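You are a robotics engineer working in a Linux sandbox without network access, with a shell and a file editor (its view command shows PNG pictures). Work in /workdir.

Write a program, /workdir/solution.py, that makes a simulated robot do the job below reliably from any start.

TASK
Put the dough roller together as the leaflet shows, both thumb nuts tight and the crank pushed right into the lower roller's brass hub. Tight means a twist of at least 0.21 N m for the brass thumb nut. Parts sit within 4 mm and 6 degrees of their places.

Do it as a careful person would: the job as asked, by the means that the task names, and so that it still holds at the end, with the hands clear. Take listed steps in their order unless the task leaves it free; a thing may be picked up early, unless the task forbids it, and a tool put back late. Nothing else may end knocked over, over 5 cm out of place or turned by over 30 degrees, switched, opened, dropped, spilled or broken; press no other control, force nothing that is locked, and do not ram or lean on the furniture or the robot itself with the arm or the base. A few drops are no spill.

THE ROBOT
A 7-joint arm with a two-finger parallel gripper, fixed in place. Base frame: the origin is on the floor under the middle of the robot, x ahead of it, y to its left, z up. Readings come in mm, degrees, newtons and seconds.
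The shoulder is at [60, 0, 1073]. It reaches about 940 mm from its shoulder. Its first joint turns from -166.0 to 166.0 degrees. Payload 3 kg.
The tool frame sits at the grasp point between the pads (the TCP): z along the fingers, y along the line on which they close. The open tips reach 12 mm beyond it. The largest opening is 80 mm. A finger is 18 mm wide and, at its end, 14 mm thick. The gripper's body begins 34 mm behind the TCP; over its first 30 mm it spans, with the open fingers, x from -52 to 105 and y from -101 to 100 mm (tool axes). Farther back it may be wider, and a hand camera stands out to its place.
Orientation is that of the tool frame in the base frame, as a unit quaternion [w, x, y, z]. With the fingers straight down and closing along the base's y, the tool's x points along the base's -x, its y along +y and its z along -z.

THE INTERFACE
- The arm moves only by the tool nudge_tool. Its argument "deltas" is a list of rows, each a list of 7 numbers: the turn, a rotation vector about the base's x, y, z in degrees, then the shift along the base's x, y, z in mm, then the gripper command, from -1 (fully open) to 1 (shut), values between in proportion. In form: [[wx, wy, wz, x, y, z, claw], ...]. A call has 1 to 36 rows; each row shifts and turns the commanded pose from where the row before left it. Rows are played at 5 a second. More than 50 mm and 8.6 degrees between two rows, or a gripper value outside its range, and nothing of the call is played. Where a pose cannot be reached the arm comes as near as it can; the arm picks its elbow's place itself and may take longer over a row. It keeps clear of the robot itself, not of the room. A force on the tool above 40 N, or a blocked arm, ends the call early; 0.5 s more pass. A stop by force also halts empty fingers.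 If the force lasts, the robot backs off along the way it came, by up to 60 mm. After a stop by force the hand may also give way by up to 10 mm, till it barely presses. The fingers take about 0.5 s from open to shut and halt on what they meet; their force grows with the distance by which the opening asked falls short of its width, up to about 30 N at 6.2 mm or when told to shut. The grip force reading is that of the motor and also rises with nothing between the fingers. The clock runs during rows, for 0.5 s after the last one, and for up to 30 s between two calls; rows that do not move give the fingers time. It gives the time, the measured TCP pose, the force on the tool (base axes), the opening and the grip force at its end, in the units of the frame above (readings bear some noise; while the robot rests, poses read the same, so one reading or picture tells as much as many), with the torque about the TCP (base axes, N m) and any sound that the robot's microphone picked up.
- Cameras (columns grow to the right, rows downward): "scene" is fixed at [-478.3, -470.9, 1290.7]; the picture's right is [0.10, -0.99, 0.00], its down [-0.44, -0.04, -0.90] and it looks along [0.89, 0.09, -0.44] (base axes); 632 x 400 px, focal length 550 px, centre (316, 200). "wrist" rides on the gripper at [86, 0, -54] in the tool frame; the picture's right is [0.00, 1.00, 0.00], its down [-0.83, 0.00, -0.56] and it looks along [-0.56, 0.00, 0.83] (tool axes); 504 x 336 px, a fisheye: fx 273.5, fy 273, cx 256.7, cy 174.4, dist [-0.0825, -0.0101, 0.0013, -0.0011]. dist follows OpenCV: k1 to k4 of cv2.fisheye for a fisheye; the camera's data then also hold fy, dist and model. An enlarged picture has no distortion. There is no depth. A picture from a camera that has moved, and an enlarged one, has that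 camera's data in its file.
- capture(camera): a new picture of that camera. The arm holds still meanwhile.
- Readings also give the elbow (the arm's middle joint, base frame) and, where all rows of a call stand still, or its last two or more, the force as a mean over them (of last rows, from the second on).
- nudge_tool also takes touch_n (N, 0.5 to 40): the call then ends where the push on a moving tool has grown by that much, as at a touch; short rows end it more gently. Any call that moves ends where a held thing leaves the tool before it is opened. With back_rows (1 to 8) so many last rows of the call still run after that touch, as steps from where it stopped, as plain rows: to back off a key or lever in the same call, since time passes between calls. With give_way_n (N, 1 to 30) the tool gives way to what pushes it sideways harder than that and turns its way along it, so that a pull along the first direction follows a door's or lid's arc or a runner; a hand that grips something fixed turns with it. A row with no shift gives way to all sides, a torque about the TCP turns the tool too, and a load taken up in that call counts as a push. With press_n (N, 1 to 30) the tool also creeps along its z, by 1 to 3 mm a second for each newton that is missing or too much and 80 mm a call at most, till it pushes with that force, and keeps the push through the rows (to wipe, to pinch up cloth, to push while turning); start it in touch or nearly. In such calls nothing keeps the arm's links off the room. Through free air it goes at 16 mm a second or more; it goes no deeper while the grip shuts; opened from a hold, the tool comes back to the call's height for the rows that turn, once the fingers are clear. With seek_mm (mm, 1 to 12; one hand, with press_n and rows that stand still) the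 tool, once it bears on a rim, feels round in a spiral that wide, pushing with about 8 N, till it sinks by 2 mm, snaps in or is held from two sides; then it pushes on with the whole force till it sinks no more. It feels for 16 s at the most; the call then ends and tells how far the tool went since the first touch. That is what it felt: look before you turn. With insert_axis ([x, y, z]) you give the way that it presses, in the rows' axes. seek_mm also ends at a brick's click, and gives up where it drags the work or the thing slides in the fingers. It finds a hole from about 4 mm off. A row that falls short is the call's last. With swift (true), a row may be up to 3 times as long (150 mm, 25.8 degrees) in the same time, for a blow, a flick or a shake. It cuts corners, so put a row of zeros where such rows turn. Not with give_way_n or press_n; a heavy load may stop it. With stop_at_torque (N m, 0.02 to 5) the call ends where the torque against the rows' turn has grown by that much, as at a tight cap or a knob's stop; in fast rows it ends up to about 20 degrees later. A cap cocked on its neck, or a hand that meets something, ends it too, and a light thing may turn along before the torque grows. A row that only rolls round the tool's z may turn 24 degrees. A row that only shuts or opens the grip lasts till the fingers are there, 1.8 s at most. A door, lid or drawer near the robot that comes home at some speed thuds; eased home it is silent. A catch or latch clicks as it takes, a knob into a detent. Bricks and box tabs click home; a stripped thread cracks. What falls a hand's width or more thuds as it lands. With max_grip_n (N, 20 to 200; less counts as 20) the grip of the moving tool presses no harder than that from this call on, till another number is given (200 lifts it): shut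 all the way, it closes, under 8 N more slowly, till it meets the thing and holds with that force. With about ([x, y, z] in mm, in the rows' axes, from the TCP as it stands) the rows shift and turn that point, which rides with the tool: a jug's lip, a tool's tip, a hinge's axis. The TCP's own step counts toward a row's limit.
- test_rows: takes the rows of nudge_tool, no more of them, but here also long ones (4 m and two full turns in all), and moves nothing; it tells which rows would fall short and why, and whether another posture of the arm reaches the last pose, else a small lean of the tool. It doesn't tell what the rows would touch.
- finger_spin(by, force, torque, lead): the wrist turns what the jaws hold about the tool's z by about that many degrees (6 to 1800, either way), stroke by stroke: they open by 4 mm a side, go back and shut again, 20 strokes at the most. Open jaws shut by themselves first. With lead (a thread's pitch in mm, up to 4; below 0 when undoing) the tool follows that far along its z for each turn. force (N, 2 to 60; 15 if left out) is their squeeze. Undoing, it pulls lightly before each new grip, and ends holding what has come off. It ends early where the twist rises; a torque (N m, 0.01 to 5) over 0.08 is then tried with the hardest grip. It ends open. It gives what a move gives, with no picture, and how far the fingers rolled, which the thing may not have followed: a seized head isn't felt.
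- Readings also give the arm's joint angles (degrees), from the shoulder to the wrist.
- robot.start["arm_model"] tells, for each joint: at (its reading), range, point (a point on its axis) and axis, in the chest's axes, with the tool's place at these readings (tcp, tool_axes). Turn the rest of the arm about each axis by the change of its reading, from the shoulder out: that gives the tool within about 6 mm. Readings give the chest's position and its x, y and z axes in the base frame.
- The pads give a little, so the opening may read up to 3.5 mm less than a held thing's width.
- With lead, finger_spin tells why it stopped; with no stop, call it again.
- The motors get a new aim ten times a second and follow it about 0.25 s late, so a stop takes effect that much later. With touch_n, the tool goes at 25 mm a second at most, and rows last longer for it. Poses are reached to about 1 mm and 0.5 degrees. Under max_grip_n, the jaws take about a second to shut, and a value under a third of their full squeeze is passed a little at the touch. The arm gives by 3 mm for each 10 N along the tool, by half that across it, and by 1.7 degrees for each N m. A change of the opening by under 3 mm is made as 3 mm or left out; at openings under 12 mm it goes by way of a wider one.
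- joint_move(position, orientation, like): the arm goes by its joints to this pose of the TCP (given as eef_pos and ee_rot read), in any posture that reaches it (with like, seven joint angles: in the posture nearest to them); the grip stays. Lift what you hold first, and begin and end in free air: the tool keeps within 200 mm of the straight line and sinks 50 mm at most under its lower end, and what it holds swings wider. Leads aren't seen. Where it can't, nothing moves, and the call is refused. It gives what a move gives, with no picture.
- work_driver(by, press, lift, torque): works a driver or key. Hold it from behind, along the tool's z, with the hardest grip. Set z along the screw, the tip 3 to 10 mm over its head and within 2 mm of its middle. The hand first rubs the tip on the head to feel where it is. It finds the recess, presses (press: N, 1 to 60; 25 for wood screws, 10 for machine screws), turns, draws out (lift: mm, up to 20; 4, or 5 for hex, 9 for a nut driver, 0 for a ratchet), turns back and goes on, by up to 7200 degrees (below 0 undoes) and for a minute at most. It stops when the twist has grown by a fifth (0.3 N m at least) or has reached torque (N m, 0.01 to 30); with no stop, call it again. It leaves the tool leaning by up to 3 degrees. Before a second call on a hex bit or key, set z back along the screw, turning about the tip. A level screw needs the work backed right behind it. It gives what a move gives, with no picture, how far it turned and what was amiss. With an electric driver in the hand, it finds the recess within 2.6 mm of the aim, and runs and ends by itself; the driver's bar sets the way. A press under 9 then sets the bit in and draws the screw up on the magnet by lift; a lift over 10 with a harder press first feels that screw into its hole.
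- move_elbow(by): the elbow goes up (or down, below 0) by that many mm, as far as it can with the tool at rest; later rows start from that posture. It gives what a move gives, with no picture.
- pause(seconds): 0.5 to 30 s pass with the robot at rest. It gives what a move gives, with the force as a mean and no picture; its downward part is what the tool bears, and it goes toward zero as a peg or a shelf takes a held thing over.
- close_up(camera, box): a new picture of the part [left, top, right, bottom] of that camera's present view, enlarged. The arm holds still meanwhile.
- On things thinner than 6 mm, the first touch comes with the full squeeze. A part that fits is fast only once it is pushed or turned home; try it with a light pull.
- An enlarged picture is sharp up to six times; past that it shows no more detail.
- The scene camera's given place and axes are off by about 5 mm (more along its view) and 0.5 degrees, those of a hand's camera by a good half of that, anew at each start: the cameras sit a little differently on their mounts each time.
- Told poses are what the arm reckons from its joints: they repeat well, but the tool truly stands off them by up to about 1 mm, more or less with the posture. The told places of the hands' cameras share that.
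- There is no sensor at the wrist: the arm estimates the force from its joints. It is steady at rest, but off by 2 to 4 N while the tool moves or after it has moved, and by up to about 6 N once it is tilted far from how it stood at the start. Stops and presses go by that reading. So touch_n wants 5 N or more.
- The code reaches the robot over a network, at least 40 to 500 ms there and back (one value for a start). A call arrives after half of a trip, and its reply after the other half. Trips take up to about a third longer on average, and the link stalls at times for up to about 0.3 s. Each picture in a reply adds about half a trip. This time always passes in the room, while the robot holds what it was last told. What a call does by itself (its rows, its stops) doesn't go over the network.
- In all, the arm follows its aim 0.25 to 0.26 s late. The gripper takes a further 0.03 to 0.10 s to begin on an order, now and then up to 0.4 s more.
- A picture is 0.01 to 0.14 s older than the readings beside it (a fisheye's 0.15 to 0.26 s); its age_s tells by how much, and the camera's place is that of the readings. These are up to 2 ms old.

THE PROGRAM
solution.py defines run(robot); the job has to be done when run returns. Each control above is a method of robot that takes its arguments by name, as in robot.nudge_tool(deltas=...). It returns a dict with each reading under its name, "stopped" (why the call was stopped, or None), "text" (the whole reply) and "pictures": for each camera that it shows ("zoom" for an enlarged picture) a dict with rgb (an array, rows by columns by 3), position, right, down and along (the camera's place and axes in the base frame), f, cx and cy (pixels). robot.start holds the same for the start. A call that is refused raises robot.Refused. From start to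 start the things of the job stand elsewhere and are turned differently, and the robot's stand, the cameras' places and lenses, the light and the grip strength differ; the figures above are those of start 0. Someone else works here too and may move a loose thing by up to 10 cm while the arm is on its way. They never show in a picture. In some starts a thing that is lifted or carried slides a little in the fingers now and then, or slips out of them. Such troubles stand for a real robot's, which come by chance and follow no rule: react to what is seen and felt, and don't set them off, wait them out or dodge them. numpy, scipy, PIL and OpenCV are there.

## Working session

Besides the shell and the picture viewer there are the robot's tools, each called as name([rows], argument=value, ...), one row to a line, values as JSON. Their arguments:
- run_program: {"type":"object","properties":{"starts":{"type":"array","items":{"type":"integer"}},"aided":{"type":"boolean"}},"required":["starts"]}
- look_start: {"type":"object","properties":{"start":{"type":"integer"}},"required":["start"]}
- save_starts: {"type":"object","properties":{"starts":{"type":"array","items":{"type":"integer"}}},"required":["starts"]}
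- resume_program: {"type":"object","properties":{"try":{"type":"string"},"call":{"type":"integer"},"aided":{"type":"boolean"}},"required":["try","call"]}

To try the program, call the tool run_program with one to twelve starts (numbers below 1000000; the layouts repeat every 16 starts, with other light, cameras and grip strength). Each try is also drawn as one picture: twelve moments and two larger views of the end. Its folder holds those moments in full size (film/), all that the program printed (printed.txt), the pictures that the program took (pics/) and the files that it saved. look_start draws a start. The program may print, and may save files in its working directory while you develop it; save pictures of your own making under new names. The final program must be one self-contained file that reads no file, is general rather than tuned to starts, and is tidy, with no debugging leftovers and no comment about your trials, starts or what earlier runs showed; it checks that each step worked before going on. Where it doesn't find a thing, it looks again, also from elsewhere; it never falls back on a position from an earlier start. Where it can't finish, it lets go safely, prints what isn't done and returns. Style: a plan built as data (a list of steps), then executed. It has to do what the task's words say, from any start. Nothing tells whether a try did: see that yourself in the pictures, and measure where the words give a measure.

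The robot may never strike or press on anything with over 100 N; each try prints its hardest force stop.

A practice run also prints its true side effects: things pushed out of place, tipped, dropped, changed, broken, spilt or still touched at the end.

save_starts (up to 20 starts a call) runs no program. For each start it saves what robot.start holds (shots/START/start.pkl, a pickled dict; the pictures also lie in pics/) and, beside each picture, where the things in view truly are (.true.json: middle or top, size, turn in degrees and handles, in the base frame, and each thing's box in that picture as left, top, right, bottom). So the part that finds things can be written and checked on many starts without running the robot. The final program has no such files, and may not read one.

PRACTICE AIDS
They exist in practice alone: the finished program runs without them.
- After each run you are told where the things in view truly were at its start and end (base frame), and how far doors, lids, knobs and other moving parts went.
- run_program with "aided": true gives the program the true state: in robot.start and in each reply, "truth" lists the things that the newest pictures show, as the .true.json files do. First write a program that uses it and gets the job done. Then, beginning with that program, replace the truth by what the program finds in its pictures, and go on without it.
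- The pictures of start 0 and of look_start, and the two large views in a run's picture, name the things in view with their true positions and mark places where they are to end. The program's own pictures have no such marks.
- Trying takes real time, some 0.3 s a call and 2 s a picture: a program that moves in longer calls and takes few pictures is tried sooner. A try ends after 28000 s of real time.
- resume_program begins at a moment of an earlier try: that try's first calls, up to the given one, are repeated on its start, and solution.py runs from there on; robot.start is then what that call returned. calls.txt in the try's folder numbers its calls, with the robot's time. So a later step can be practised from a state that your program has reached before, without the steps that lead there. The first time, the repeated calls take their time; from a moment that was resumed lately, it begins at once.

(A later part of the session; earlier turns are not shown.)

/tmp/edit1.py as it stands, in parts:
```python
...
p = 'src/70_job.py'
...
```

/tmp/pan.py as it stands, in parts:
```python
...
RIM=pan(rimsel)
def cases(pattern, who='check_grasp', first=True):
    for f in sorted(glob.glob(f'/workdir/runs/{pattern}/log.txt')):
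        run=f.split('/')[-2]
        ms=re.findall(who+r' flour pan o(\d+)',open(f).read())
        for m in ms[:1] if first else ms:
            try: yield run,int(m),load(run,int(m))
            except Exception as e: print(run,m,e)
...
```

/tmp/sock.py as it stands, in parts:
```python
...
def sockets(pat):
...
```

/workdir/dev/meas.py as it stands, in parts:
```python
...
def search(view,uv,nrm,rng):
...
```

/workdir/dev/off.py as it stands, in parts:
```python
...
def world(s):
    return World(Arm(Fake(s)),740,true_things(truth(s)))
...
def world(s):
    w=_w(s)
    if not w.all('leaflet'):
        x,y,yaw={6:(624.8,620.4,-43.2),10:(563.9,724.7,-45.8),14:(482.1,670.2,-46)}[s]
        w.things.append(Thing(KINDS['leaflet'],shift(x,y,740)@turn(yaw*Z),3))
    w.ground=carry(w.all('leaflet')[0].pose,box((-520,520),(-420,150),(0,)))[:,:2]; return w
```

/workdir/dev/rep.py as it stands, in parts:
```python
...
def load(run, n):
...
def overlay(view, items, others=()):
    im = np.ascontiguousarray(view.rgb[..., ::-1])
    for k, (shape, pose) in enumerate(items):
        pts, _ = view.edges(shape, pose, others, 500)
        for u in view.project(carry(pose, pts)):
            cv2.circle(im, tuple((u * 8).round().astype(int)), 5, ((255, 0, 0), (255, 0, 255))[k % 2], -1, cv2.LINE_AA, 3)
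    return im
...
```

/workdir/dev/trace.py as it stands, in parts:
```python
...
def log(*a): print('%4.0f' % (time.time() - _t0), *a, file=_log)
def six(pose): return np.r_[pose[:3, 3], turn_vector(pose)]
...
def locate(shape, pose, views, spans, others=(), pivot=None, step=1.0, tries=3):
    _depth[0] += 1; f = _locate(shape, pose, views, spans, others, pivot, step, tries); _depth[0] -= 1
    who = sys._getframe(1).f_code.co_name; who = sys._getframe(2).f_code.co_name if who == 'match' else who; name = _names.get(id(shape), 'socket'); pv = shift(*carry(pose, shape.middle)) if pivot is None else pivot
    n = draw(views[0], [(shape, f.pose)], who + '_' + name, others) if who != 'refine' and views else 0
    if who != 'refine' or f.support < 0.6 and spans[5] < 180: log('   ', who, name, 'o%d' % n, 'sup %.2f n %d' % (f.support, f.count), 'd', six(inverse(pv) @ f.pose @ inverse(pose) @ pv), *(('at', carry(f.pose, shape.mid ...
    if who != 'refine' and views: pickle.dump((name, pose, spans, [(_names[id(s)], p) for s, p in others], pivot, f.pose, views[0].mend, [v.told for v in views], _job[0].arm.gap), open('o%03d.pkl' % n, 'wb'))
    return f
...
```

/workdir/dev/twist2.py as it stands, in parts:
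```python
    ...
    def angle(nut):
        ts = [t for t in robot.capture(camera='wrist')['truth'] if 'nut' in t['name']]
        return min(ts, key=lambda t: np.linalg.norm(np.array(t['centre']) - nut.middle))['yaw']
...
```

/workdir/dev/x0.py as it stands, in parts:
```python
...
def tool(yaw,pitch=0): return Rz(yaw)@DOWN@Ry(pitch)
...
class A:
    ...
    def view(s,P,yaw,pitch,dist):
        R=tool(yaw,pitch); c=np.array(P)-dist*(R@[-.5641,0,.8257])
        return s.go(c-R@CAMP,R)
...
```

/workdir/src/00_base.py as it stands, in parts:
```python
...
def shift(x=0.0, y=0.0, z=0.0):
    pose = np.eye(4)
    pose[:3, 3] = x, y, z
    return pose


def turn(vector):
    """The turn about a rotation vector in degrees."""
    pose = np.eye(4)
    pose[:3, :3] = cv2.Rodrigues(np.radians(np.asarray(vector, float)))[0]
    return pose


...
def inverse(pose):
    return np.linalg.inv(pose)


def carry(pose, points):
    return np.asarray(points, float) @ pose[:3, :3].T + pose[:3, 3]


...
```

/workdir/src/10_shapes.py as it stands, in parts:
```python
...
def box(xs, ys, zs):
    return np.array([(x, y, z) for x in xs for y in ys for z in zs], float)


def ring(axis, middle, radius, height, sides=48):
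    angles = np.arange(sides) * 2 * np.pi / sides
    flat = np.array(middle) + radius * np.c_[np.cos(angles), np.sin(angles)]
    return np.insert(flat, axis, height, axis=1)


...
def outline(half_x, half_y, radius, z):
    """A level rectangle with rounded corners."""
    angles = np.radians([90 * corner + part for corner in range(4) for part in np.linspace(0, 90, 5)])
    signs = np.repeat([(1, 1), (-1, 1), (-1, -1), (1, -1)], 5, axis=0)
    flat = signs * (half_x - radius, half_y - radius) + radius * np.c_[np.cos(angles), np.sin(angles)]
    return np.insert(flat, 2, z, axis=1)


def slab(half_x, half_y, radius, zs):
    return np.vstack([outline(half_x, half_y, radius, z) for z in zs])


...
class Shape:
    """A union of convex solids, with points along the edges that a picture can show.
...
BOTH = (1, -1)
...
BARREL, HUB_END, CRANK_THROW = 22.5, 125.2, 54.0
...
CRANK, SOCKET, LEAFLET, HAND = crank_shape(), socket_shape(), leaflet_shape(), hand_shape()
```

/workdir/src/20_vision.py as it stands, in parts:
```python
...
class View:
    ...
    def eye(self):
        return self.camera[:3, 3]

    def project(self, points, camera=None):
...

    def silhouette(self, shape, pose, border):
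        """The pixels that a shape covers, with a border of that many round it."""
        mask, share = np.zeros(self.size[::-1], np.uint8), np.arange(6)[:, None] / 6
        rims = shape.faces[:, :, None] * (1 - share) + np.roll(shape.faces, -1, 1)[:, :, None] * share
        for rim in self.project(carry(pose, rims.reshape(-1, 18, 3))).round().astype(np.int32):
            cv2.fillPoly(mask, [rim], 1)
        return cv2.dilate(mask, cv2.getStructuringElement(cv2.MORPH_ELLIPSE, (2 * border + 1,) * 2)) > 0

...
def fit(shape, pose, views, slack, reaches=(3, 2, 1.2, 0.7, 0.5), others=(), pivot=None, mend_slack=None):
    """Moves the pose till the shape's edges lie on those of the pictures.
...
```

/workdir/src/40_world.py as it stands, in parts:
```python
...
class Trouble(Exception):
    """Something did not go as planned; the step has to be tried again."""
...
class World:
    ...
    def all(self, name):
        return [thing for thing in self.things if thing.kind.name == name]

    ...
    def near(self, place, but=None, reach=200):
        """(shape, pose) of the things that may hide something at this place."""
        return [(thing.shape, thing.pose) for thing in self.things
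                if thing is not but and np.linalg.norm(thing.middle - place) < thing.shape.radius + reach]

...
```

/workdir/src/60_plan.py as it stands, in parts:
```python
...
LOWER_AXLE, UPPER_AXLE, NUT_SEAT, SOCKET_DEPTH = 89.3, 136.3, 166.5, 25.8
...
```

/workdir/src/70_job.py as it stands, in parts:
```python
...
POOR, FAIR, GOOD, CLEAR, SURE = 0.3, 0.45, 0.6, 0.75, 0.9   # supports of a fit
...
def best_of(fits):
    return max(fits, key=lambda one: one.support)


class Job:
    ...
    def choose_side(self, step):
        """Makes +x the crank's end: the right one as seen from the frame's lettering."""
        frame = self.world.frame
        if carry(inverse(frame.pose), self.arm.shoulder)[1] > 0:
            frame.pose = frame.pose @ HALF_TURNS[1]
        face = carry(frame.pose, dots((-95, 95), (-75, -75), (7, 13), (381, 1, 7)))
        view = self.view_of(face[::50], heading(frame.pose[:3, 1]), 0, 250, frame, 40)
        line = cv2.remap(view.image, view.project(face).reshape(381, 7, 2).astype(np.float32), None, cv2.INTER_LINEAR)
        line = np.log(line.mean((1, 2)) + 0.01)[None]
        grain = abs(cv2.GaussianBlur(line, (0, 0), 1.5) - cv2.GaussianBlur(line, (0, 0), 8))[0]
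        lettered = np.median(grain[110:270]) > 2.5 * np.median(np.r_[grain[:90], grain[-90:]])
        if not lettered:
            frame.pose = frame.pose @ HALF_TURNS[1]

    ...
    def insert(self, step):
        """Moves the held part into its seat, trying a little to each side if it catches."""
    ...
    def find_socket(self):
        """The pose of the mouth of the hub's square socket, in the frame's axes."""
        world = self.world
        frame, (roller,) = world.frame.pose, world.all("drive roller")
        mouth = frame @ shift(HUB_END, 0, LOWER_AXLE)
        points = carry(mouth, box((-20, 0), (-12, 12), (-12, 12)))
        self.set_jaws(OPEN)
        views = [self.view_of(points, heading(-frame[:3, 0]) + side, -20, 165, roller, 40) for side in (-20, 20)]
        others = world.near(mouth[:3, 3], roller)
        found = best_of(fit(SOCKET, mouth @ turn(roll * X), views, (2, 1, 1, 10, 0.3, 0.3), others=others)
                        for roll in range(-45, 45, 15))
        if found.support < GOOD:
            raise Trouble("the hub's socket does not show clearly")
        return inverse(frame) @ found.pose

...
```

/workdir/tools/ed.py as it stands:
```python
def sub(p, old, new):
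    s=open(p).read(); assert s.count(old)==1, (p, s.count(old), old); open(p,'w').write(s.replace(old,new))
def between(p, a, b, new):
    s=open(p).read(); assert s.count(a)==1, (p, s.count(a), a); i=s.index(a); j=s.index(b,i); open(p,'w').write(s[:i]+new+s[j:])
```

View /tmp/m.png

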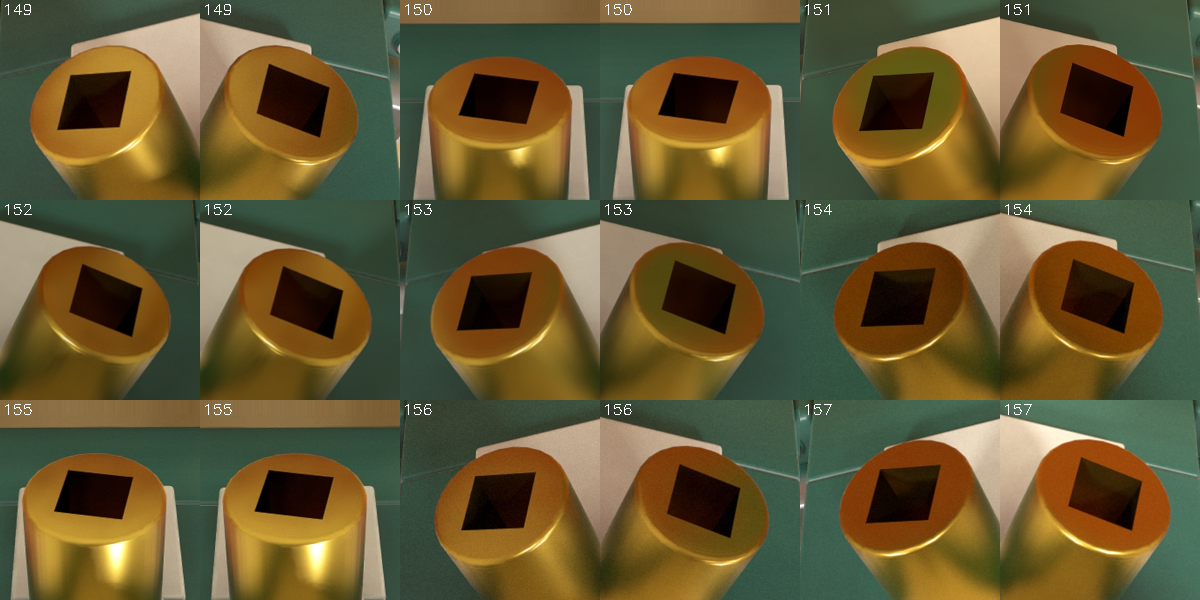

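```bash
cd /workdir && cat > /tmp/e6.py <<'EOF'
from ed import *
V, J = 'src/20_vision.py', 'src/70_job.py'
sub(V, '''    def silhouette(self, shape, pose, border):''', '''    def shades(self, points):
        """The brightness at these points."""
        pixels = self.project(points)[None].astype(np.float32)
        return cv2.remap(self.image, pixels, None, cv2.INTER_LINEAR)[0].mean(1)

    def silhouette(self, shape, pose, border):''')
sub(J, '''        line = cv2.remap(view.image, view.project(face).reshape(381, 7, 2).astype(np.float32), None, cv2.INTER_LINEAR)
        line = np.log(line.mean((1, 2)) + 0.01)[None]
''', '''        line = np.log(view.shades(face).reshape(1, 381, 7).mean(2) + 0.01)
''')
sub(J, '''        others = world.near(mouth[:3, 3], roller)
        found = best_of(fit(SOCKET, mouth @ turn(roll * X), views, (2, 1, 1, 10, 0.3, 0.3), others=others)
                        for roll in range(-45, 45, 15))
        if found.support < GOOD:''', '''        for roll_slack in (0, 0, 1):
            found = fit(SOCKET, mouth, views, (2, 1, 1, roll_slack, 0.3, 0.3), others=world.near(mouth[:3, 3], roller))
            # A circle through the square's corners is dark four times; where it is tells the roll.
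            shades = sum(view.shades(carry(found.pose, ring(0, (0, 0), 6.1, 0, 96))) for view in views)
            mouth = found.pose @ turn(-np.angle(np.fft.fft(shades)[4], deg=True) / 4 * X)
        if found.support < GOOD:''')
EOF
PYTHONPATH=tools python /tmp/e6.py; cat > /tmp/sock2.py <<'EOF'
import sys; sys.path.insert(0,'/tmp')
from sock import *
for run,w,views,T in sockets(sys.argv[1]):
    frame=w.frame.pose; mouth=frame@shift(HUB_END,0,LOWER_AXLE); roller,=w.all('drive roller'); out=[]
    for rs in (0,0,1):
        found=fit(SOCKET, mouth, views, (2, 1, 1, rs, 0.3, 0.3), others=w.near(mouth[:3, 3], roller))
        shades = sum(view.shades(carry(found.pose, ring(0, (0, 0), 6.1, 0, 96))) for view in views)
        F=np.fft.fft(shades)[4]
        mouth = found.pose @ turn(-np.angle(F, deg=True) / 4 * X)
        out+=['|',six(inverse(frame)@mouth)[:4]]
    print(run[9:],np.array(re.search(r'  socket \[(.*)\]',T)[1].split(),float)[:4],*out,'fit %.1f'%six(inverse(frame)@found.pose)[3],'%.2f %.2f'%(found.support,abs(F)/shades.sum()),len(re.findall('touch|ommanded',T)))
EOF
(python /tmp/sock2.py '047_*' > /tmp/o1 & python /tmp/sock2.py '043_*' > /tmp/o2; wait); cat /tmp/o1 /tmp/o2
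```

```text
149 [124.7   0.9  89.3 -10.5] | [124.6   0.9  89.3 -11.2] | [124.7   0.9  89.3 -11.2] | [124.7   0.9  89.3 -11.3] fit -11.1 0.96 0.24 2
150 [125.5   0.1  89.8 -16.6] | [125.5   0.1  89.8 -12.5] | [125.6   0.1  89.9 -12.4] | [125.6   0.1  89.9 -12.4] fit -12.4 0.90 0.26 2
151 [124.8   0.5  89.5  -8.9] | [124.8   0.5  89.6 -10.9] | [124.8   0.5  89.5 -10.9] | [124.8   0.5  89.5 -10.9] fit -11.0 0.90 0.20 3
152 [125.   -1.1  89.5  -9.7] | [124.8  -1.2  89.3 -11.2] | [124.9  -1.1  89.4 -11.2] | [125.   -1.1  89.5 -11.3] fit -11.3 0.92 0.24 2
153 [125.8   0.6  89.9 -13.6] | [125.7   0.6  89.9 -11.1] | [125.8   0.6  90.  -11.1] | [125.8   0.6  90.  -11.1] fit -11.3 0.95 0.21 1
154 [124.6   0.3  88.7   2.5] | [124.6   0.3  88.7 -11. ] | [124.6   0.3  88.7 -11. ] | [124.6   0.3  88.6 -11. ] fit -11.2 0.93 0.17 11
155 [125.8   0.8  89.1 -15.4] | [125.7   0.8  89.1 -12. ] | [125.8   0.8  89.2 -11.9] | [125.8   0.8  89.2 -11.9] fit -11.9 0.91 0.28 2
156 [125.9  -0.2  90.3 -11.6] | [125.7  -0.2  90.3 -11.3] | [125.9  -0.2  90.3 -11.2] | [125.9  -0.2  90.4 -11.3] fit -11.3 0.97 0.23 2
157 [125.4  -0.7  88.5 -14. ] | [125.3  -0.7  88.5 -11. ] | [125.4  -0.7  88.6 -11. ] | [125.4  -0.7  88.5 -11. ] fit -11.0 0.93 0.17 6
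126 [125.3  -0.7  89.   -9. ] | [125.3  -0.7  89.  -11.3] | [125.3  -0.7  89.1 -11.3] | [125.3  -0.7  89.1 -11.3] fit -11.3 0.93 0.16 2
127 [125.4   0.2  89.9 -15.6] | [125.4   0.2  89.9 -11.1] | [125.4   0.1  89.9 -11.2] | [125.4   0.1  89.9 -11.2] fit -11.2 0.93 0.14 2
129 [126.    0.6  89.5 -10.7] | [125.9   0.6  89.5 -11.2] | [126.1   0.6  89.6 -11.3] | [126.1   0.6  89.5 -11.3] fit -11.4 0.97 0.24 2
130 [124.8  -0.2  89.9 -12.4] | [124.7  -0.2  89.9 -11.1] | [124.8  -0.3  89.9 -11.1] | [124.8  -0.3  89.9 -11.1] fit -11.1 0.97 0.20 2
131 [125.6   0.9  90.1 -13.8] | [125.5   0.9  90.1 -11.3] | [125.6   1.   90.1 -11.4] | [125.6   1.   90.1 -11.4] fit -11.5 0.92 0.23 2
132 [124.7  -0.1  89.1 -14.8] | [124.7  -0.1  89.1 -11. ] | [124.7  -0.1  89.1 -11.1] | [124.7  -0.1  89.1 -11.1] fit -11.1 0.93 0.20 0
133 [125.8   0.8  89.9 -11.9] | [125.6   0.8  89.9 -11.4] | [125.9   0.8  89.9 -11.3] | [125.9   0.8  89.9 -11.3] fit -11.3 0.96 0.25 3
134 [124.9   0.2  89.7 -16.5] | [124.9   0.2  89.6 -12.1] | [125.    0.2  89.7 -12.1] | [125.    0.2  89.8 -12.1] fit -12.1 0.92 0.25 2
135 [125.2   0.7  90.  -13.5] | [125.1   0.7  90.  -11.3] | [125.2   0.7  90.1 -11.3] | [125.2   0.7  90.1 -11.3] fit -11.4 0.91 0.21 3
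136 [125.6  -0.6  89.3 -13.4] | [125.5  -0.6  89.3 -10.4] | [125.6  -0.5  89.3 -10.4] | [125.6  -0.5  89.3 -10.4] fit -10.3 0.95 0.25 2
137 [126.1   1.3  90.6 -14.3] | [125.9   1.3  90.6 -11.2] | [126.1   1.3  90.6 -11.3] | [126.1   1.3  90.6 -11.4] fit -11.3 0.94 0.23 1
```

```bash
cd /workdir && cat > /tmp/e7.py <<'EOF'
from ed import *
J = 'src/70_job.py'
between(J, '''        for roll_slack in (0, 0, 1):''', '''    def turn_socket''', '''        for _ in range(2):
            found = fit(SOCKET, mouth, views, (2, 1, 1, 0, 0.3, 0.3), others=world.near(mouth[:3, 3], roller))
            # A circle through the square's corners is dark four times; where it is dark tells the roll.
            shades = sum(view.shades(carry(found.pose, ring(0, (0, 0), 6.1, 0, 96))) for view in views)
            mouth = found.pose @ turn(-np.angle(np.fft.fft(shades)[4], deg=True) / 4 * X)
        if found.support < GOOD:
            raise Trouble("the hub's socket does not show clearly")
        return inverse(frame) @ mouth

''')
EOF
PYTHONPATH=tools python /tmp/e7.py; cd runs;  awk '/STEP.*plain roller/{f=1} /STEP.*look at the frame with both/{f=0} f' 047_start157/log.txt | cut -c1-170; awk '/STEP.*second upper/{f=1} /STEP.*plain roller/{f=0} f' 047_start153/log.txt | grep -v "fit frame\|joint_move\|detect [^b]\|detect bri" | cut -c1-170
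```

```text
 702 STEP #289 plain roller t 718.2 J [ 37  55  18  56 -15  72 -76]
 702   take plain roller [281.6 813.9 769.8] cost 2.5 open 60.4 lean 21
 707     sight plain roller o45 sup 0.70 n 241 d [-0.1  0.2  0.2 -0.  -0.  -0.1] at [281.5 814.1 770. ] 158 up [-0. -0.  1.]
 714   took True gap 44.6 of 44.4 0.0
 723     check_grasp plain roller o46 sup 0.67 n 256 d [ 4.7  1.4  1.9 -0.1 -1.5  0.3]
 723     fit frame sup 0.73 n 134 d [ 0.  -0.2  0.1 -0.  -0.   0.1]
 730     stop #310 touch [524.5, 524.4, 899.4] F [-2.1, -2.6, -0.7] gap 44.3
 732     stop #311 touch [524.4, 524.5, 899.4] F [-1.3, -2.9, -0.2] gap 44.3
 736     check_grasp plain roller o47 sup 0.87 n 228 d [ -3.7  -0.2  -2.1   0.  -10.   -0.1]
 736     fit frame sup 0.83 n 295 d [-0.1  0.1  0.1  0.  -0.   0. ]
 738     check_grasp plain roller o48 sup 0.93 n 224 d [-0.   0.  -0.1  0.  -0.2  0. ]
 738     fit frame sup 0.86 n 214 d [-0.2  0.   0.2  0.  -0.  -0.1]
 745     stop #322 touch [521.4, 521.8, 882.2] F [0.1, -0.7, -2.9] gap 44.3
 745   inserted [0.7 0.4 0.6 0.1 0.2 0. ] F [0.1, -0.7, -2.9]
 749     check_seat plain roller o49 sup 0.94 n 399 d [ 1.2 -0.4  0.4  0.   0.7 -0.3]
 407 STEP #177 second upper bearing block t 419.5 J [ -3  12   3 124  -1  44  17]
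 410   take bearing block [783.7 145.8 763.4] cost 2.5 open 39.7 lean 4
 415     sight bearing block o19 sup 0.97 n 500 d [ 0.1  0.1  0.1 -0.  -0.   0.6] at [783.8 145.9 763.5] -164 up [-0.  0.  1.]
 420   took True gap 22.9 of 23.7 0.0
 420   put_down
 423     stop #186 ('stopped in row 12: the held thing left the tool; the commanded pose is now the measured one', [-8.5, 51.7, 6.4, 71.4, -7.7, 61.0, -22.4]) [797.7, -58
 423   TROUBLE #186 put_down the bearing block slipped out of the fingers gaps [22.9, 22.9, 22.9, 0.0]
 423   look_again
 468     measure_frame frame o20 sup 0.81 n 2000 d [-0.1  0.2  0.2  0.   0.  -0.2]
 476     refine cradle o0 sup 0.60 n 1871 d [ 3.1 -3.5 -0.2  0.   0.  -3.5] at [704.8 388.6 755.4] 73 up [0. 0. 1.]
 478     refine plain roller o0 sup 0.47 n 1459 d [ 2.3  4.8 -0.   0.  -0.  -2.1] at [740.7 378.6 767.8] 74 up [ 0. -0.  1.]
 479     refine plain roller o0 sup 0.29 n 1335 d [  0.8 -12.6   0.1  -0.    0.   -2.9] at [747.5 402.9 768. ] 73 up [-0. -0.  1.]
 480     refine plain roller o0 sup 0.30 n 1836 d [12.1 10.4 -0.   0.  -0.  -3.6] at [742.1 342.5 762.6] 82 up [0. 0. 1.]
 487     refine bearing block o0 sup 0.43 n 2000 d [  3.    4.2  -0.1  -0.    0.  -88.5] at [825.  -61.8 763.3] -89 up [ 0. -0.  1.]
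 497   detect bearing block (array([822.6, -72.4, 755.9]), 'up', array([0., 1., 0.]), 2.5)
 519   take bearing block [822.6 -72.4 755.9] cost 12.0 open 62.4 lean 0
 531     sight bearing block o21 sup 0.14 n 500 d [ 9.7 -0.7  0.  -0.  -0.  -8.2] at [832.3 -73.  755.9] -7 up [0. 1. 0.]
 532     sight bearing block o22 sup 0.18 n 500 d [19.8 -9.8 -0.  -0.   0.  -4.9] at [842.4 -82.2 763.3] -5 up [-0. -0.  1.]
 534     sight bearing block o23 sup 0.18 n 500 d [ 19.9   3.9  -0.   -0.    0.  -89.2] at [842.6 -68.5 752.6] -171 up [-1. -0.  0.]
 534     sight bearing block o24 sup 0.22 n 500 d [16.2  6.   0.  -0.   0.   1.2] at [838.8 -66.4 756. ] 1 up [-0.  1.  0.]
 535     sight bearing block o25 sup 0.16 n 500 d [ 19.2   0.5  -0.    0.    0.  165.3] at [841.8 -71.9 763.3] -15 up [ 0.  0. -1.]
 535   TROUBLE #220 take the bearing block is not where it was gaps [99, 62.4, 62.4, 99]
 535   look_again
 576     measure_frame frame o26 sup 0.79 n 2000 d [-0.5 -0.2  0.2 -0.   0.  -0. ]
 583     refine cradle o0 sup 0.59 n 1889 d [ 4.  -3.1 -0.   0.   0.  -4.7] at [705.7 389.  755.6] -107 up [-0. -0.  1.]
 585     refine plain roller o0 sup 0.57 n 1585 d [ 5.6  3.4 -0.1  0.  -0.  -4.3] at [744.  377.3 767.7] 72 up [0. 0. 1.]
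 589     refine bearing block o0 sup 0.31 n 1887 d [-4.  -2.3 -0.  -0.  -0.  82.4] at [ 786.  -140.3  763.3] 82 up [-0. -0.  1.]
 596   detect bearing block (array([ 787. , -151.1,  755.9]), 'up', array([0., 1., 0.]), 2.5)
 609     check_seat bearing block o27 sup 0.45 n 429 d [  0.    1.  -10.3  -0.7  -0.3  -0.3]
 616     check_seat bearing block o28 sup 0.45 n 928 d [  0.3   0.5 -11.2   0.1  -0.5   0.8]
 623     check_seat bearing block o29 sup 0.36 n 1376 d [  0.2   0.4 -10.2   0.3  -0.6   0.3]
 623   fallen? #254 bearing block
 641   fallen #264
 646   take bearing block [ 787.  -151.1  755.9] cost 5 open 40.8 lean 35
 652     sight bearing block o30 sup 0.83 n 500 d [-0.8  0.   0.2  0.  -0.  -0.1] at [ 786.3 -151.1  756.1] -1 up [ 0.  1. -0.]
 653     sight bearing block o31 sup 0.25 n 500 d [  -0.9    6.2   -0.     0.     0.  -179.6] at [ 786.1 -144.9  763.3] -180 up [-0. -0.  1.]
 653     sight bearing block o32 sup 0.48 n 497 d [ 1.9  4.4 -0.3  0.  -0.  88.9] at [ 788.9 -146.7  752.4] 129 up [-1.  0.  0.]
 654     sight bearing block o33 sup 0.83 n 500 d [-0.8 -0.   0.1  0.  -0.  -0.7] at [ 786.2 -151.2  756.1] -1 up [ 0.  1. -0.]
 654     sight bearing block o34 sup 0.26 n 494 d [ -0.1   1.8   0.   -0.    0.  177.6] at [ 786.9 -149.3  763.4] -2 up [ 0.  0. -1.]
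 661   took True gap 24.6 of 24.8 0.0
 661   put_down
 670     stop #280 touch [729.8, -325.3, 761.4] F [1.4, 0.1, 3.0] gap 24.6
 672   take bearing block [ 730.  -330.   763.3] cost 0.5 open 40.8 lean 4
 677     sight bearing block o35 sup 0.85 n 500 d [ 0.2 -1.1  0.3  0.   0.   0. ] at [ 730.2 -331.1  763.7] 0 up [-0.  0.  1.]
 678     sight bearing block o36 sup 0.85 n 500 d [ 0.2 -1.1  0.3  0.   0.   0. ] at [ 730.2 -331.1  763.7] 0 up [-0.  0.  1.]
 678     sight bearing block o37 sup 0.34 n 500 d [  0.3 -13.6  -0.   -0.   -0.   95.3] at [ 730.3 -343.6  752.6] 11 up [-1. -0.  0.]
 678     sight bearing block o38 sup 0.40 n 494 d [ 0.  -8.6  0.2  0.   0.  -0.5] at [ 730.  -338.6  756.2] -1 up [-0.  1. -0.]
 678     sight bearing block o39 sup 0.59 n 488 d [   0.2   -1.3    0.1    0.    -0.  -179.7] at [ 730.2 -331.3  763.4] 0 up [ 0.  0. -1.]
 685   took True gap 24.8 of 24.8 0.0
 697     check_grasp bearing block o40 sup 0.86 n 491 d [-0.9 -0.1  0.1  0.1  0.6 -0.1]
 707     stop #304 touch [668.3, 166.2, 880.3] F [0.1, -0.4, 0.6] gap 24.8
 707   inserted [ 0.1 -0.3  0.7  0.1  0.2  0. ] F [0.1, -0.4, 0.6]
 711     check_seat bearing block o41 sup 0.90 n 491 d [ 0.6 -0.4  0.2 -0.3  0.  -0.1]
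```

```bash
cd /workdir && cat > /tmp/r46.py <<'EOF'
import sys,time; sys.path.insert(0,'/workdir/dev')
from rep import *
c=load('047_start157',46); pv=c['pivot']; ims=[]
for tries in (3,12):
    t=time.time(); f=locate(c['shape'],c['pose'],c['views'],c['spans'],c['others'],pv,tries=tries)
    print(f.support,six(inverse(pv)@f.pose@inverse(c['pose'])@pv),time.time()-t)
ims=[overlay(c['views'][0],[(c['shape'],p)],c['others']) for p in (c['pose'],c['found'],f.pose)]
cv2.imwrite('/tmp/m.png',np.hstack(ims))
EOF
python /tmp/r46.py
```

```text
0.6737534 [ 4.7  1.4  1.9 -0.1 -1.5  0.3] 0.24497151374816895
0.8125058 [-0.1  1.2  0.4 -0.  -0.2  0.1] 0.36752867698669434
```

View /tmp/m.png

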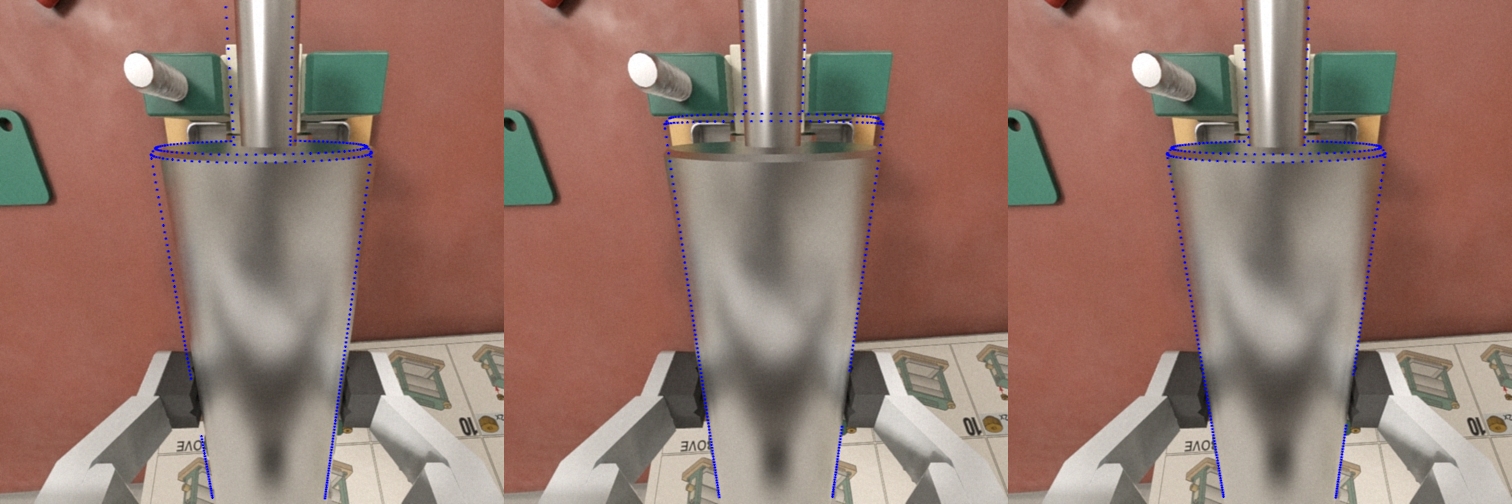

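```bash
cd /workdir && cat > /tmp/cg.py <<'EOF'
import sys,time,re; sys.path.insert(0,'/workdir/dev')
from rep import *
who=sys.argv[2]; N=0
for f in sorted(glob.glob(f'/workdir/runs/{sys.argv[1]}/log.txt')):
    run=f.split('/')[-2]
    for name,n in re.findall(who+r' (.*?) o(\d+)',open(f).read()):
        c=load(run,int(n)); pv=c['pivot'] if c['pivot'] is not None else shift(*carry(c['pose'],c['shape'].middle)); N+=1
        a,b=[locate(c['shape'],c['pose'],c['views'],c['spans'],c['others'],c['pivot'],tries=t) for t in (3,10)]
        if abs(carry(a.pose,c['shape'].corners)-carry(b.pose,c['shape'].corners)).max()>1.0:
            print(run[:3],run[9:],n,name[:9],*[x for g in (a,b) for x in ('| %.2f'%g.support,six(inverse(pv)@g.pose@inverse(c['pose'])@pv))],flush=True)
print(N)
EOF
(python /tmp/cg.py '047_*' check_grasp > /tmp/o1 & python /tmp/cg.py '043_*' check_grasp > /tmp/o2; wait); cat /tmp/o1 /tmp/o2
```

```text
047 150 49 thumb nut | 0.97 [-0.  -0.1  0.1 -0.   0.   0. ] | 0.98 [-3.7 -0.1  2.6  0.  -2.5 -0. ]
047 152 3 flour pan | 0.66 [ 1.7 -0.1  0.9 -0.1 -0.9 -0. ] | 0.67 [ 2.  -0.1  1.6  0.1  0.9  0. ]
047 152 37 pressure  | 0.84 [-2.3 -0.2  1.1  0.2 -1.5  0. ] | 0.94 [-1.8 -0.1  0.1  0.1  1.   0.2]
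047 152 47 thumb nut | 0.97 [-0.9  0.1 -1.1  0.1 -0.7  0. ] | 0.98 [ 1.1  0.1 -2.4  0.1  0.7  0. ]
047 154 19 bearing b | 0.78 [-0.5  0.  -0.2  0.1  0.3 -0. ] | 0.84 [-4.7  0.1  3.3 -0.   3.4 -0.1]
047 154 39 thumb nut | 0.97 [ 1.1  0.1 -0.1  0.  -0.1 -0. ] | 0.99 [-1.7  0.1  1.6  0.  -1.8 -0. ]
047 154 65 crank | 0.88 [ 1.4  0.1 -0.1 -0.5 -2.2 -0.4] | 0.91 [ 1.  -0.   0.3 -0.2 -2.5 -0. ]
047 154 69 crank | 0.83 [ 1.2 -0.2 -1.  -0.6 -0.3 -0.1] | 0.87 [ 0.9 -0.2 -0.3 -1.9  1.  -0.3]
047 155 41 pressure  | 0.85 [-2.  -0.2  0.4 -0.1  3.1  0.1] | 0.86 [ 3.  -0.2  0.5 -0.2 -8.7  0.1]
047 156 4 flour pan | 0.56 [ 1.1 -0.  -1.7  0.1 -6.8  0.1] | 0.56 [ 2.7 -0.   4.8 -0.   5.5  0.1]
047 156 6 flour pan | 0.53 [-0.2 -0.   0.7  0.  -0.3 -0.1] | 0.54 [-1.2 -0.1  3.9  0.1 -2.7 -0. ]
047 156 7 flour pan | 0.43 [ 6.9 -0.1  3.6 -0.  -6.3  0. ] | 0.44 [ 2.9 -0.1  3.2  0.  -2.9 -0.1]
047 156 30 flour pan | 0.57 [-4.1 -0.  -0.4  0.1  1.3 -0.1] | 0.58 [-4.4 -0.1  0.2  0.2  0.8 -0. ]
047 156 32 flour pan | 0.46 [ 6.9 -0.1  2.1  0.1 -2.   0. ] | 0.46 [ 6.1 -0.1  4.5  0.1 -3.5  0. ]
047 156 80 thumb nut | 0.98 [-1.5  0.3 -0.8  0.1  0.1 -0. ] | 0.98 [-3.2  0.3  0.2  0.1 -0.9 -0. ]
047 156 83 thumb nut | 0.98 [-0.1  0.4  0.5 -0.  -0.4  0. ] | 0.99 [ 0.7  0.4 -0.1 -0.   0.1 -0. ]
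047 157 46 plain rol | 0.67 [ 4.7  1.4  1.9 -0.1 -1.5  0.3] | 0.81 [-0.1  1.2  0.4 -0.  -0.2  0.1]
047 157 48 plain rol | 0.93 [-0.   0.  -0.1  0.  -0.2  0. ] | 0.96 [ 0.1 -0.1 -0.6  0.   0.4 -0. ]
047 157 62 thumb nut | 0.98 [-1.3  0.2 -0.7 -0.1 -0.7 -0. ] | 0.98 [ 1.7  0.2 -2.6 -0.1  1.2 -0. ]
153
043 126 9 bearing b | 0.76 [ 2.3  0.2  7.6 -0.1 -8.  -0.1] | 0.85 [ 0.2  0.1 10.9  0.   0.9 -0. ]
043 126 48 bearing b | 0.82 [ 2.1  0.1  8.7  0.3 -7.3  0. ] | 0.91 [ 0.8  0.1 11.1  0.3  0.3  0.1]
043 126 67 thumb nut | 1.00 [-0.8  0.1  1.3  0.  -0.6 -0. ] | 1.00 [-2.2  0.1  2.2  0.  -1.4 -0. ]
043 127 3 flour pan | 0.93 [ 2.1 -0.1  2.1  0.  -0.4 -0.1] | 0.95 [ 3.1 -0.1  2.   0.1 -0.4 -0.2]
043 127 58 crank | 0.78 [ 0.5 -0.1 -1.2  0.9 -1.2  0.7] | 0.84 [-0.6 -0.4  0.3 -0.7 -0.3  0.3]
043 128 3 flour pan | 0.71 [-1.9  0.   0.6 -0.  -0.4 -0. ] | 0.76 [-2.3 -0.   1.3  0.  -0.8 -0. ]
043 132 3 flour pan | 0.75 [ 2.2 -0.   1.2 -0.  -0.8 -0.1] | 0.77 [ 0.7 -0.   1.3 -0.  -0.7 -0.1]
043 133 35 thumb nut | 0.95 [-1.1  0.1 -0.4 -0.  -0.7 -0. ] | 0.96 [-2.7  0.1  0.5 -0.  -1.5  0. ]
043 134 52 thumb nut | 0.98 [-0.   0.2  0.3 -0.1 -0.1  0. ] | 0.98 [ 1.   0.2 -0.3 -0.1  0.6 -0. ]
043 134 72 crank | 0.71 [ 0.5  0.4 -0.3  0.5 -0.2  0.1] | 0.77 [-0.4 -0.9  0.4  0.4 -0.3  0.2]
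043 135 27 pressure  | 0.96 [-1.4 -0.   1.6  0.1 -0.8 -0.1] | 0.97 [-1.7 -0.   1.1  0.2  1.6 -0.1]
043 136 3 flour pan | 0.86 [ 1.4 -0.   0.2 -0.1 -0.2  0.1] | 0.87 [ 3.7 -0.  -0.4  0.   2.5  0.1]
043 137 31 pressure  | 0.89 [-2.  -0.   0.8  0.1 -1.6 -0.1] | 0.93 [-1.2  0.  -0.4  0.1  0.9 -0.1]
043 137 43 thumb nut | 0.99 [-0.8  0.  -0.5  0.2  0.1 -0. ] | 0.99 [ 0.7 -0.  -1.4  0.1  0.8  0. ]
158
```

```bash
cd /workdir && cat > /tmp/cg.py <<'EOF'
import sys,time,re; sys.path.insert(0,'/workdir/dev')
from rep import *
who='check_grasp'; N=0
for f in sorted(glob.glob(f'/workdir/runs/{sys.argv[1]}/log.txt')):
    run=f.split('/')[-2]
    for name,n in re.findall(who+r' (.*?) o(\d+)',open(f).read()):
        c=load(run,int(n)); pv=c['pivot']; N+=1
        if run=='047_start156' and 3<int(n)<34 and int(n) not in (10,27): continue
        old,far=[locate(c['shape'],c['pose'],c['views'],c['spans'],c['others'],pv,tries=t) for t in (3,10)]
        near=fit(c['shape'],c['pose'],c['views'],np.array(c['spans'])/4,others=c['others'],pivot=pv)
        new=far if far.support>near.support+0.06 else near
        if abs(carry(old.pose,c['shape'].corners)-carry(new.pose,c['shape'].corners)).max()>1.2:
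            print(run[9:],n,name[:6],*[x for g in (old,near,far) for x in ('%s%.2f'%('*' if g is new else '|',g.support),six(inverse(pv)@g.pose@inverse(c['pose'])@pv)[[0,2,4]])],flush=True)
print(N)
EOF
(python /tmp/cg.py '047_*' > /tmp/o1 & python /tmp/cg.py '043_*' > /tmp/o2; wait); cat /tmp/o1 /tmp/o2
```

```text
150 74 crank |0.77 [-1.   0.8  0.7] *0.76 [ 0.2 -0.4  0.1] |0.77 [-1.   0.8  0.7]
152 3 flour  |0.66 [ 1.7  0.9 -0.9] *0.66 [ 0.4  0.5 -0.3] |0.67 [2.  1.6 0.9]
152 37 pressu |0.84 [-2.3  1.1 -1.5] |0.82 [-0.9  0.  -0.8] *0.94 [-1.8  0.1  1. ]
153 47 pressu |0.94 [-1.4 -0.5  1.2] *0.90 [-1.7  0.3 -1.2] |0.94 [-1.4 -0.5  1.2]
153 60 thumb  |0.98 [-1.9  1.1 -0.5] *0.98 [-0.8  0.4  0.1] |0.98 [-1.9  1.1 -0.5]
154 69 crank |0.83 [ 1.2 -1.  -0.3] *0.87 [ 1.  -0.3  1. ] |0.87 [ 0.9 -0.3  1. ]
155 41 pressu |0.85 [-2.   0.4  3.1] *0.86 [-0.9  0.4  0.8] |0.86 [ 3.   0.5 -8.7]
156 40 flour  |0.77 [ 2.7 -0.3  0.1] *0.71 [ 1.   0.2 -0.4] |0.77 [ 2.7 -0.3  0.1]
157 4 flour  |0.79 [-0.7  2.3 -0.5] *0.80 [-0.6  1.1  0.2] |0.79 [-0.7  2.3 -0.5]
157 9 flour  |0.68 [2.2 0.  0.7] *0.64 [-0.5  0.1  0.8] |0.69 [2.2 0.1 0.8]
157 46 plain  |0.67 [ 4.7  1.9 -1.5] *0.81 [-0.1  0.4 -0.2] |0.81 [-0.1  0.4 -0.2]
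153
126 3 flour  |0.87 [ 1.7 -0.2 -0.4] *0.83 [ 0.2 -0.  -0.3] |0.87 [ 1.7 -0.2 -0.4]
126 9 bearin |0.76 [ 2.3  7.6 -8. ] |0.54 [-1.6  0.4  0.4] *0.85 [ 0.2 10.9  0.9]
126 48 bearin |0.82 [ 2.1  8.7 -7.3] |0.47 [-1.2  1.   1.2] *0.91 [ 0.8 11.1  0.3]
126 64 thumb  |0.99 [-1.1  3.1 -0.1] *0.99 [0.1 2.3 0.6] |0.99 [-1.1  3.1 -0.1]
127 15 bearin |0.78 [ 0.5 -3.  -7.1] *0.78 [-0.5 -1.   0.4] |0.79 [ 0.4 -2.9 -7.2]
127 19 bearin |0.80 [-0.6  1.9  7.4] *0.79 [ 0.1 -0.   0.2] |0.81 [-0.   1.8  6.5]
127 31 pressu |0.96 [-1.1 -1.2  2.6] *0.93 [-1.1 -0.5 -0.6] |0.96 [-1.1 -1.2  2.6]
127 58 crank |0.78 [ 0.5 -1.2 -1.2] *0.81 [-0.2  0.   0. ] |0.84 [-0.6  0.3 -0.3]
129 6 flour  |0.94 [ 1.3  1.4 -0.8] *0.88 [-0.6  0.7  0.1] |0.94 [ 1.3  1.4 -0.8]
132 3 flour  |0.75 [ 2.2  1.2 -0.8] *0.72 [ 0.9  0.9 -0.1] |0.77 [ 0.7  1.3 -0.7]
134 3 flour  |0.91 [2.1 1.8 0.1] *0.87 [ 0.9  0.4 -0.1] |0.91 [2.1 1.8 0.1]
134 72 crank |0.71 [ 0.5 -0.3 -0.2] |0.71 [ 0.5 -0.3 -0.2] *0.77 [-0.4  0.4 -0.3]
136 3 flour  |0.86 [ 1.4  0.2 -0.2] |0.72 [-0.5  0.4 -0. ] *0.87 [ 3.7 -0.4  2.5]
136 38 thumb  |0.94 [ 2.1 -2.1  0.6] *0.91 [-0.  -0.8 -0.7] |0.94 [ 2.1 -2.1  0.6]
158
```

```bash
cd /workdir && cat > /tmp/pan5.py <<'EOF'
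import sys; sys.path.insert(0,'/tmp')
from pan import *
walls=[box((72.8*s,74*s),(-50,50),(0,19.6)) for s in BOTH]+[box((-69,69),(53.8*s,55*s),(0,19.6)) for s in BOTH]
LOOP=Shape([slab(74,55,6,(0,1))]+walls,2.0,[(outline(73.4,54.4,5.4,19.7),Z)],shows=lambda p:p[:,2]>99)
pat=sys.argv[1]; R=[]
for run,n,c in cases(pat,'sight'):
    lay=int(run.split('start')[1])%16
    T=[t for f in glob.glob(f'/workdir/shots/{lay}/pics/*.true.json') for t in (lambda j: j if isinstance(j,list) else j.get('things',j))(json.load(open(f))) if 'pan' in t['name']]
    true=np.array(T[0]['centre'][:2]); out=[]
    for sh in (RIM,LOOP):
        f=locate(sh,c['pose'],c['views'],c['spans'],c['others'],c['pivot'])
        out+=[f.support, *(np.r_[f.pose[:2,3]-true,0]@c['views'][0].tool[:3,:2])]
    if out[0]>0.5: R.append(out)
np.set_printoptions(precision=2); print(np.mean(R,0),np.std(R,0),np.min(R,0))
for f in sorted(glob.glob(f'/tmp/pantrue_{pat}.pkl')):
    run=f[13:-4]; n,true=pickle.load(open(f,'rb'))
    if '047' not in run: break
    c=load(run,n); pv=c['pivot']; out=[]
    pose=pv@shift(true-1.2)@inverse(pv)@c['pose']@np.eye(4)
    for sh,off in ((RIM,1.2),(LOOP,0.6)):
        pose=pv@shift(true+off)@inverse(pv)@c['pose']
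        far=locate(sh,pose,c['views'],c['spans'],c['others'],pv,tries=10); near=fit(sh,pose,c['views'],np.array(c['spans'])/4,others=c['others'],pivot=pv)
        g=far if far.support>near.support+0.06 else near
        out+=['| %.2f'%g.support,(six(inverse(pv)@g.pose@inverse(c['pose'])@pv)-(true,0,0,0,0,0))[[0,2,4]]]
    print(run,*out)
EOF
(python /tmp/pan5.py '047_*' > /tmp/o1 & python /tmp/pan5.py '043_*' > /tmp/o2; wait); cat /tmp/o1 /tmp/o2
```

```text
[0.95 1.33 0.11 0.94 0.53 0.49] [0.04 0.78 0.62 0.04 1.   0.68] [ 0.87 -0.41 -1.05  0.87 -1.08 -0.47]
047_start146 | 0.61 [-6.33 -0.96 -0.06] | 0.57 [-7.72 -1.71  0.37]
047_start149 | 0.83 [1.11 0.18 0.12] | 0.76 [ 0.59 -0.16  0.08]
047_start150 | 0.78 [ 0.85  0.15 -0.25] | 0.80 [ 0.42 -0.14 -0.23]
047_start151 | 0.94 [0.9  0.52 0.32] | 0.91 [0.37 0.22 0.39]
047_start152 | 0.66 [ 0.34  0.39 -0.38] | 0.84 [-0.44 -2.46  2.02]
047_start153 | 0.79 [ 0.96  0.51 -0.02] | 0.82 [0.53 0.24 0.04]
047_start154 | 0.90 [-0.19  2.72  0.39] | 0.93 [-0.54  2.41  0.37]
047_start155 | 0.92 [0.29 0.41 0.41] | 0.93 [-1.27  0.28  0.55]
047_start156 | 0.80 [-0.75 -0.25  0.18] | 0.81 [-0.18 -0.2  -0.36]
047_start157 | 0.68 [ 1.59 -0.02  0.69] | 0.86 [-0.11 -0.27  0.73]
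[0.96 1.11 0.23 0.95 0.37 0.43] [0.05 0.65 0.69 0.05 0.82 0.86] [ 0.85 -0.32 -0.89  0.86 -1.07 -1.12]
```

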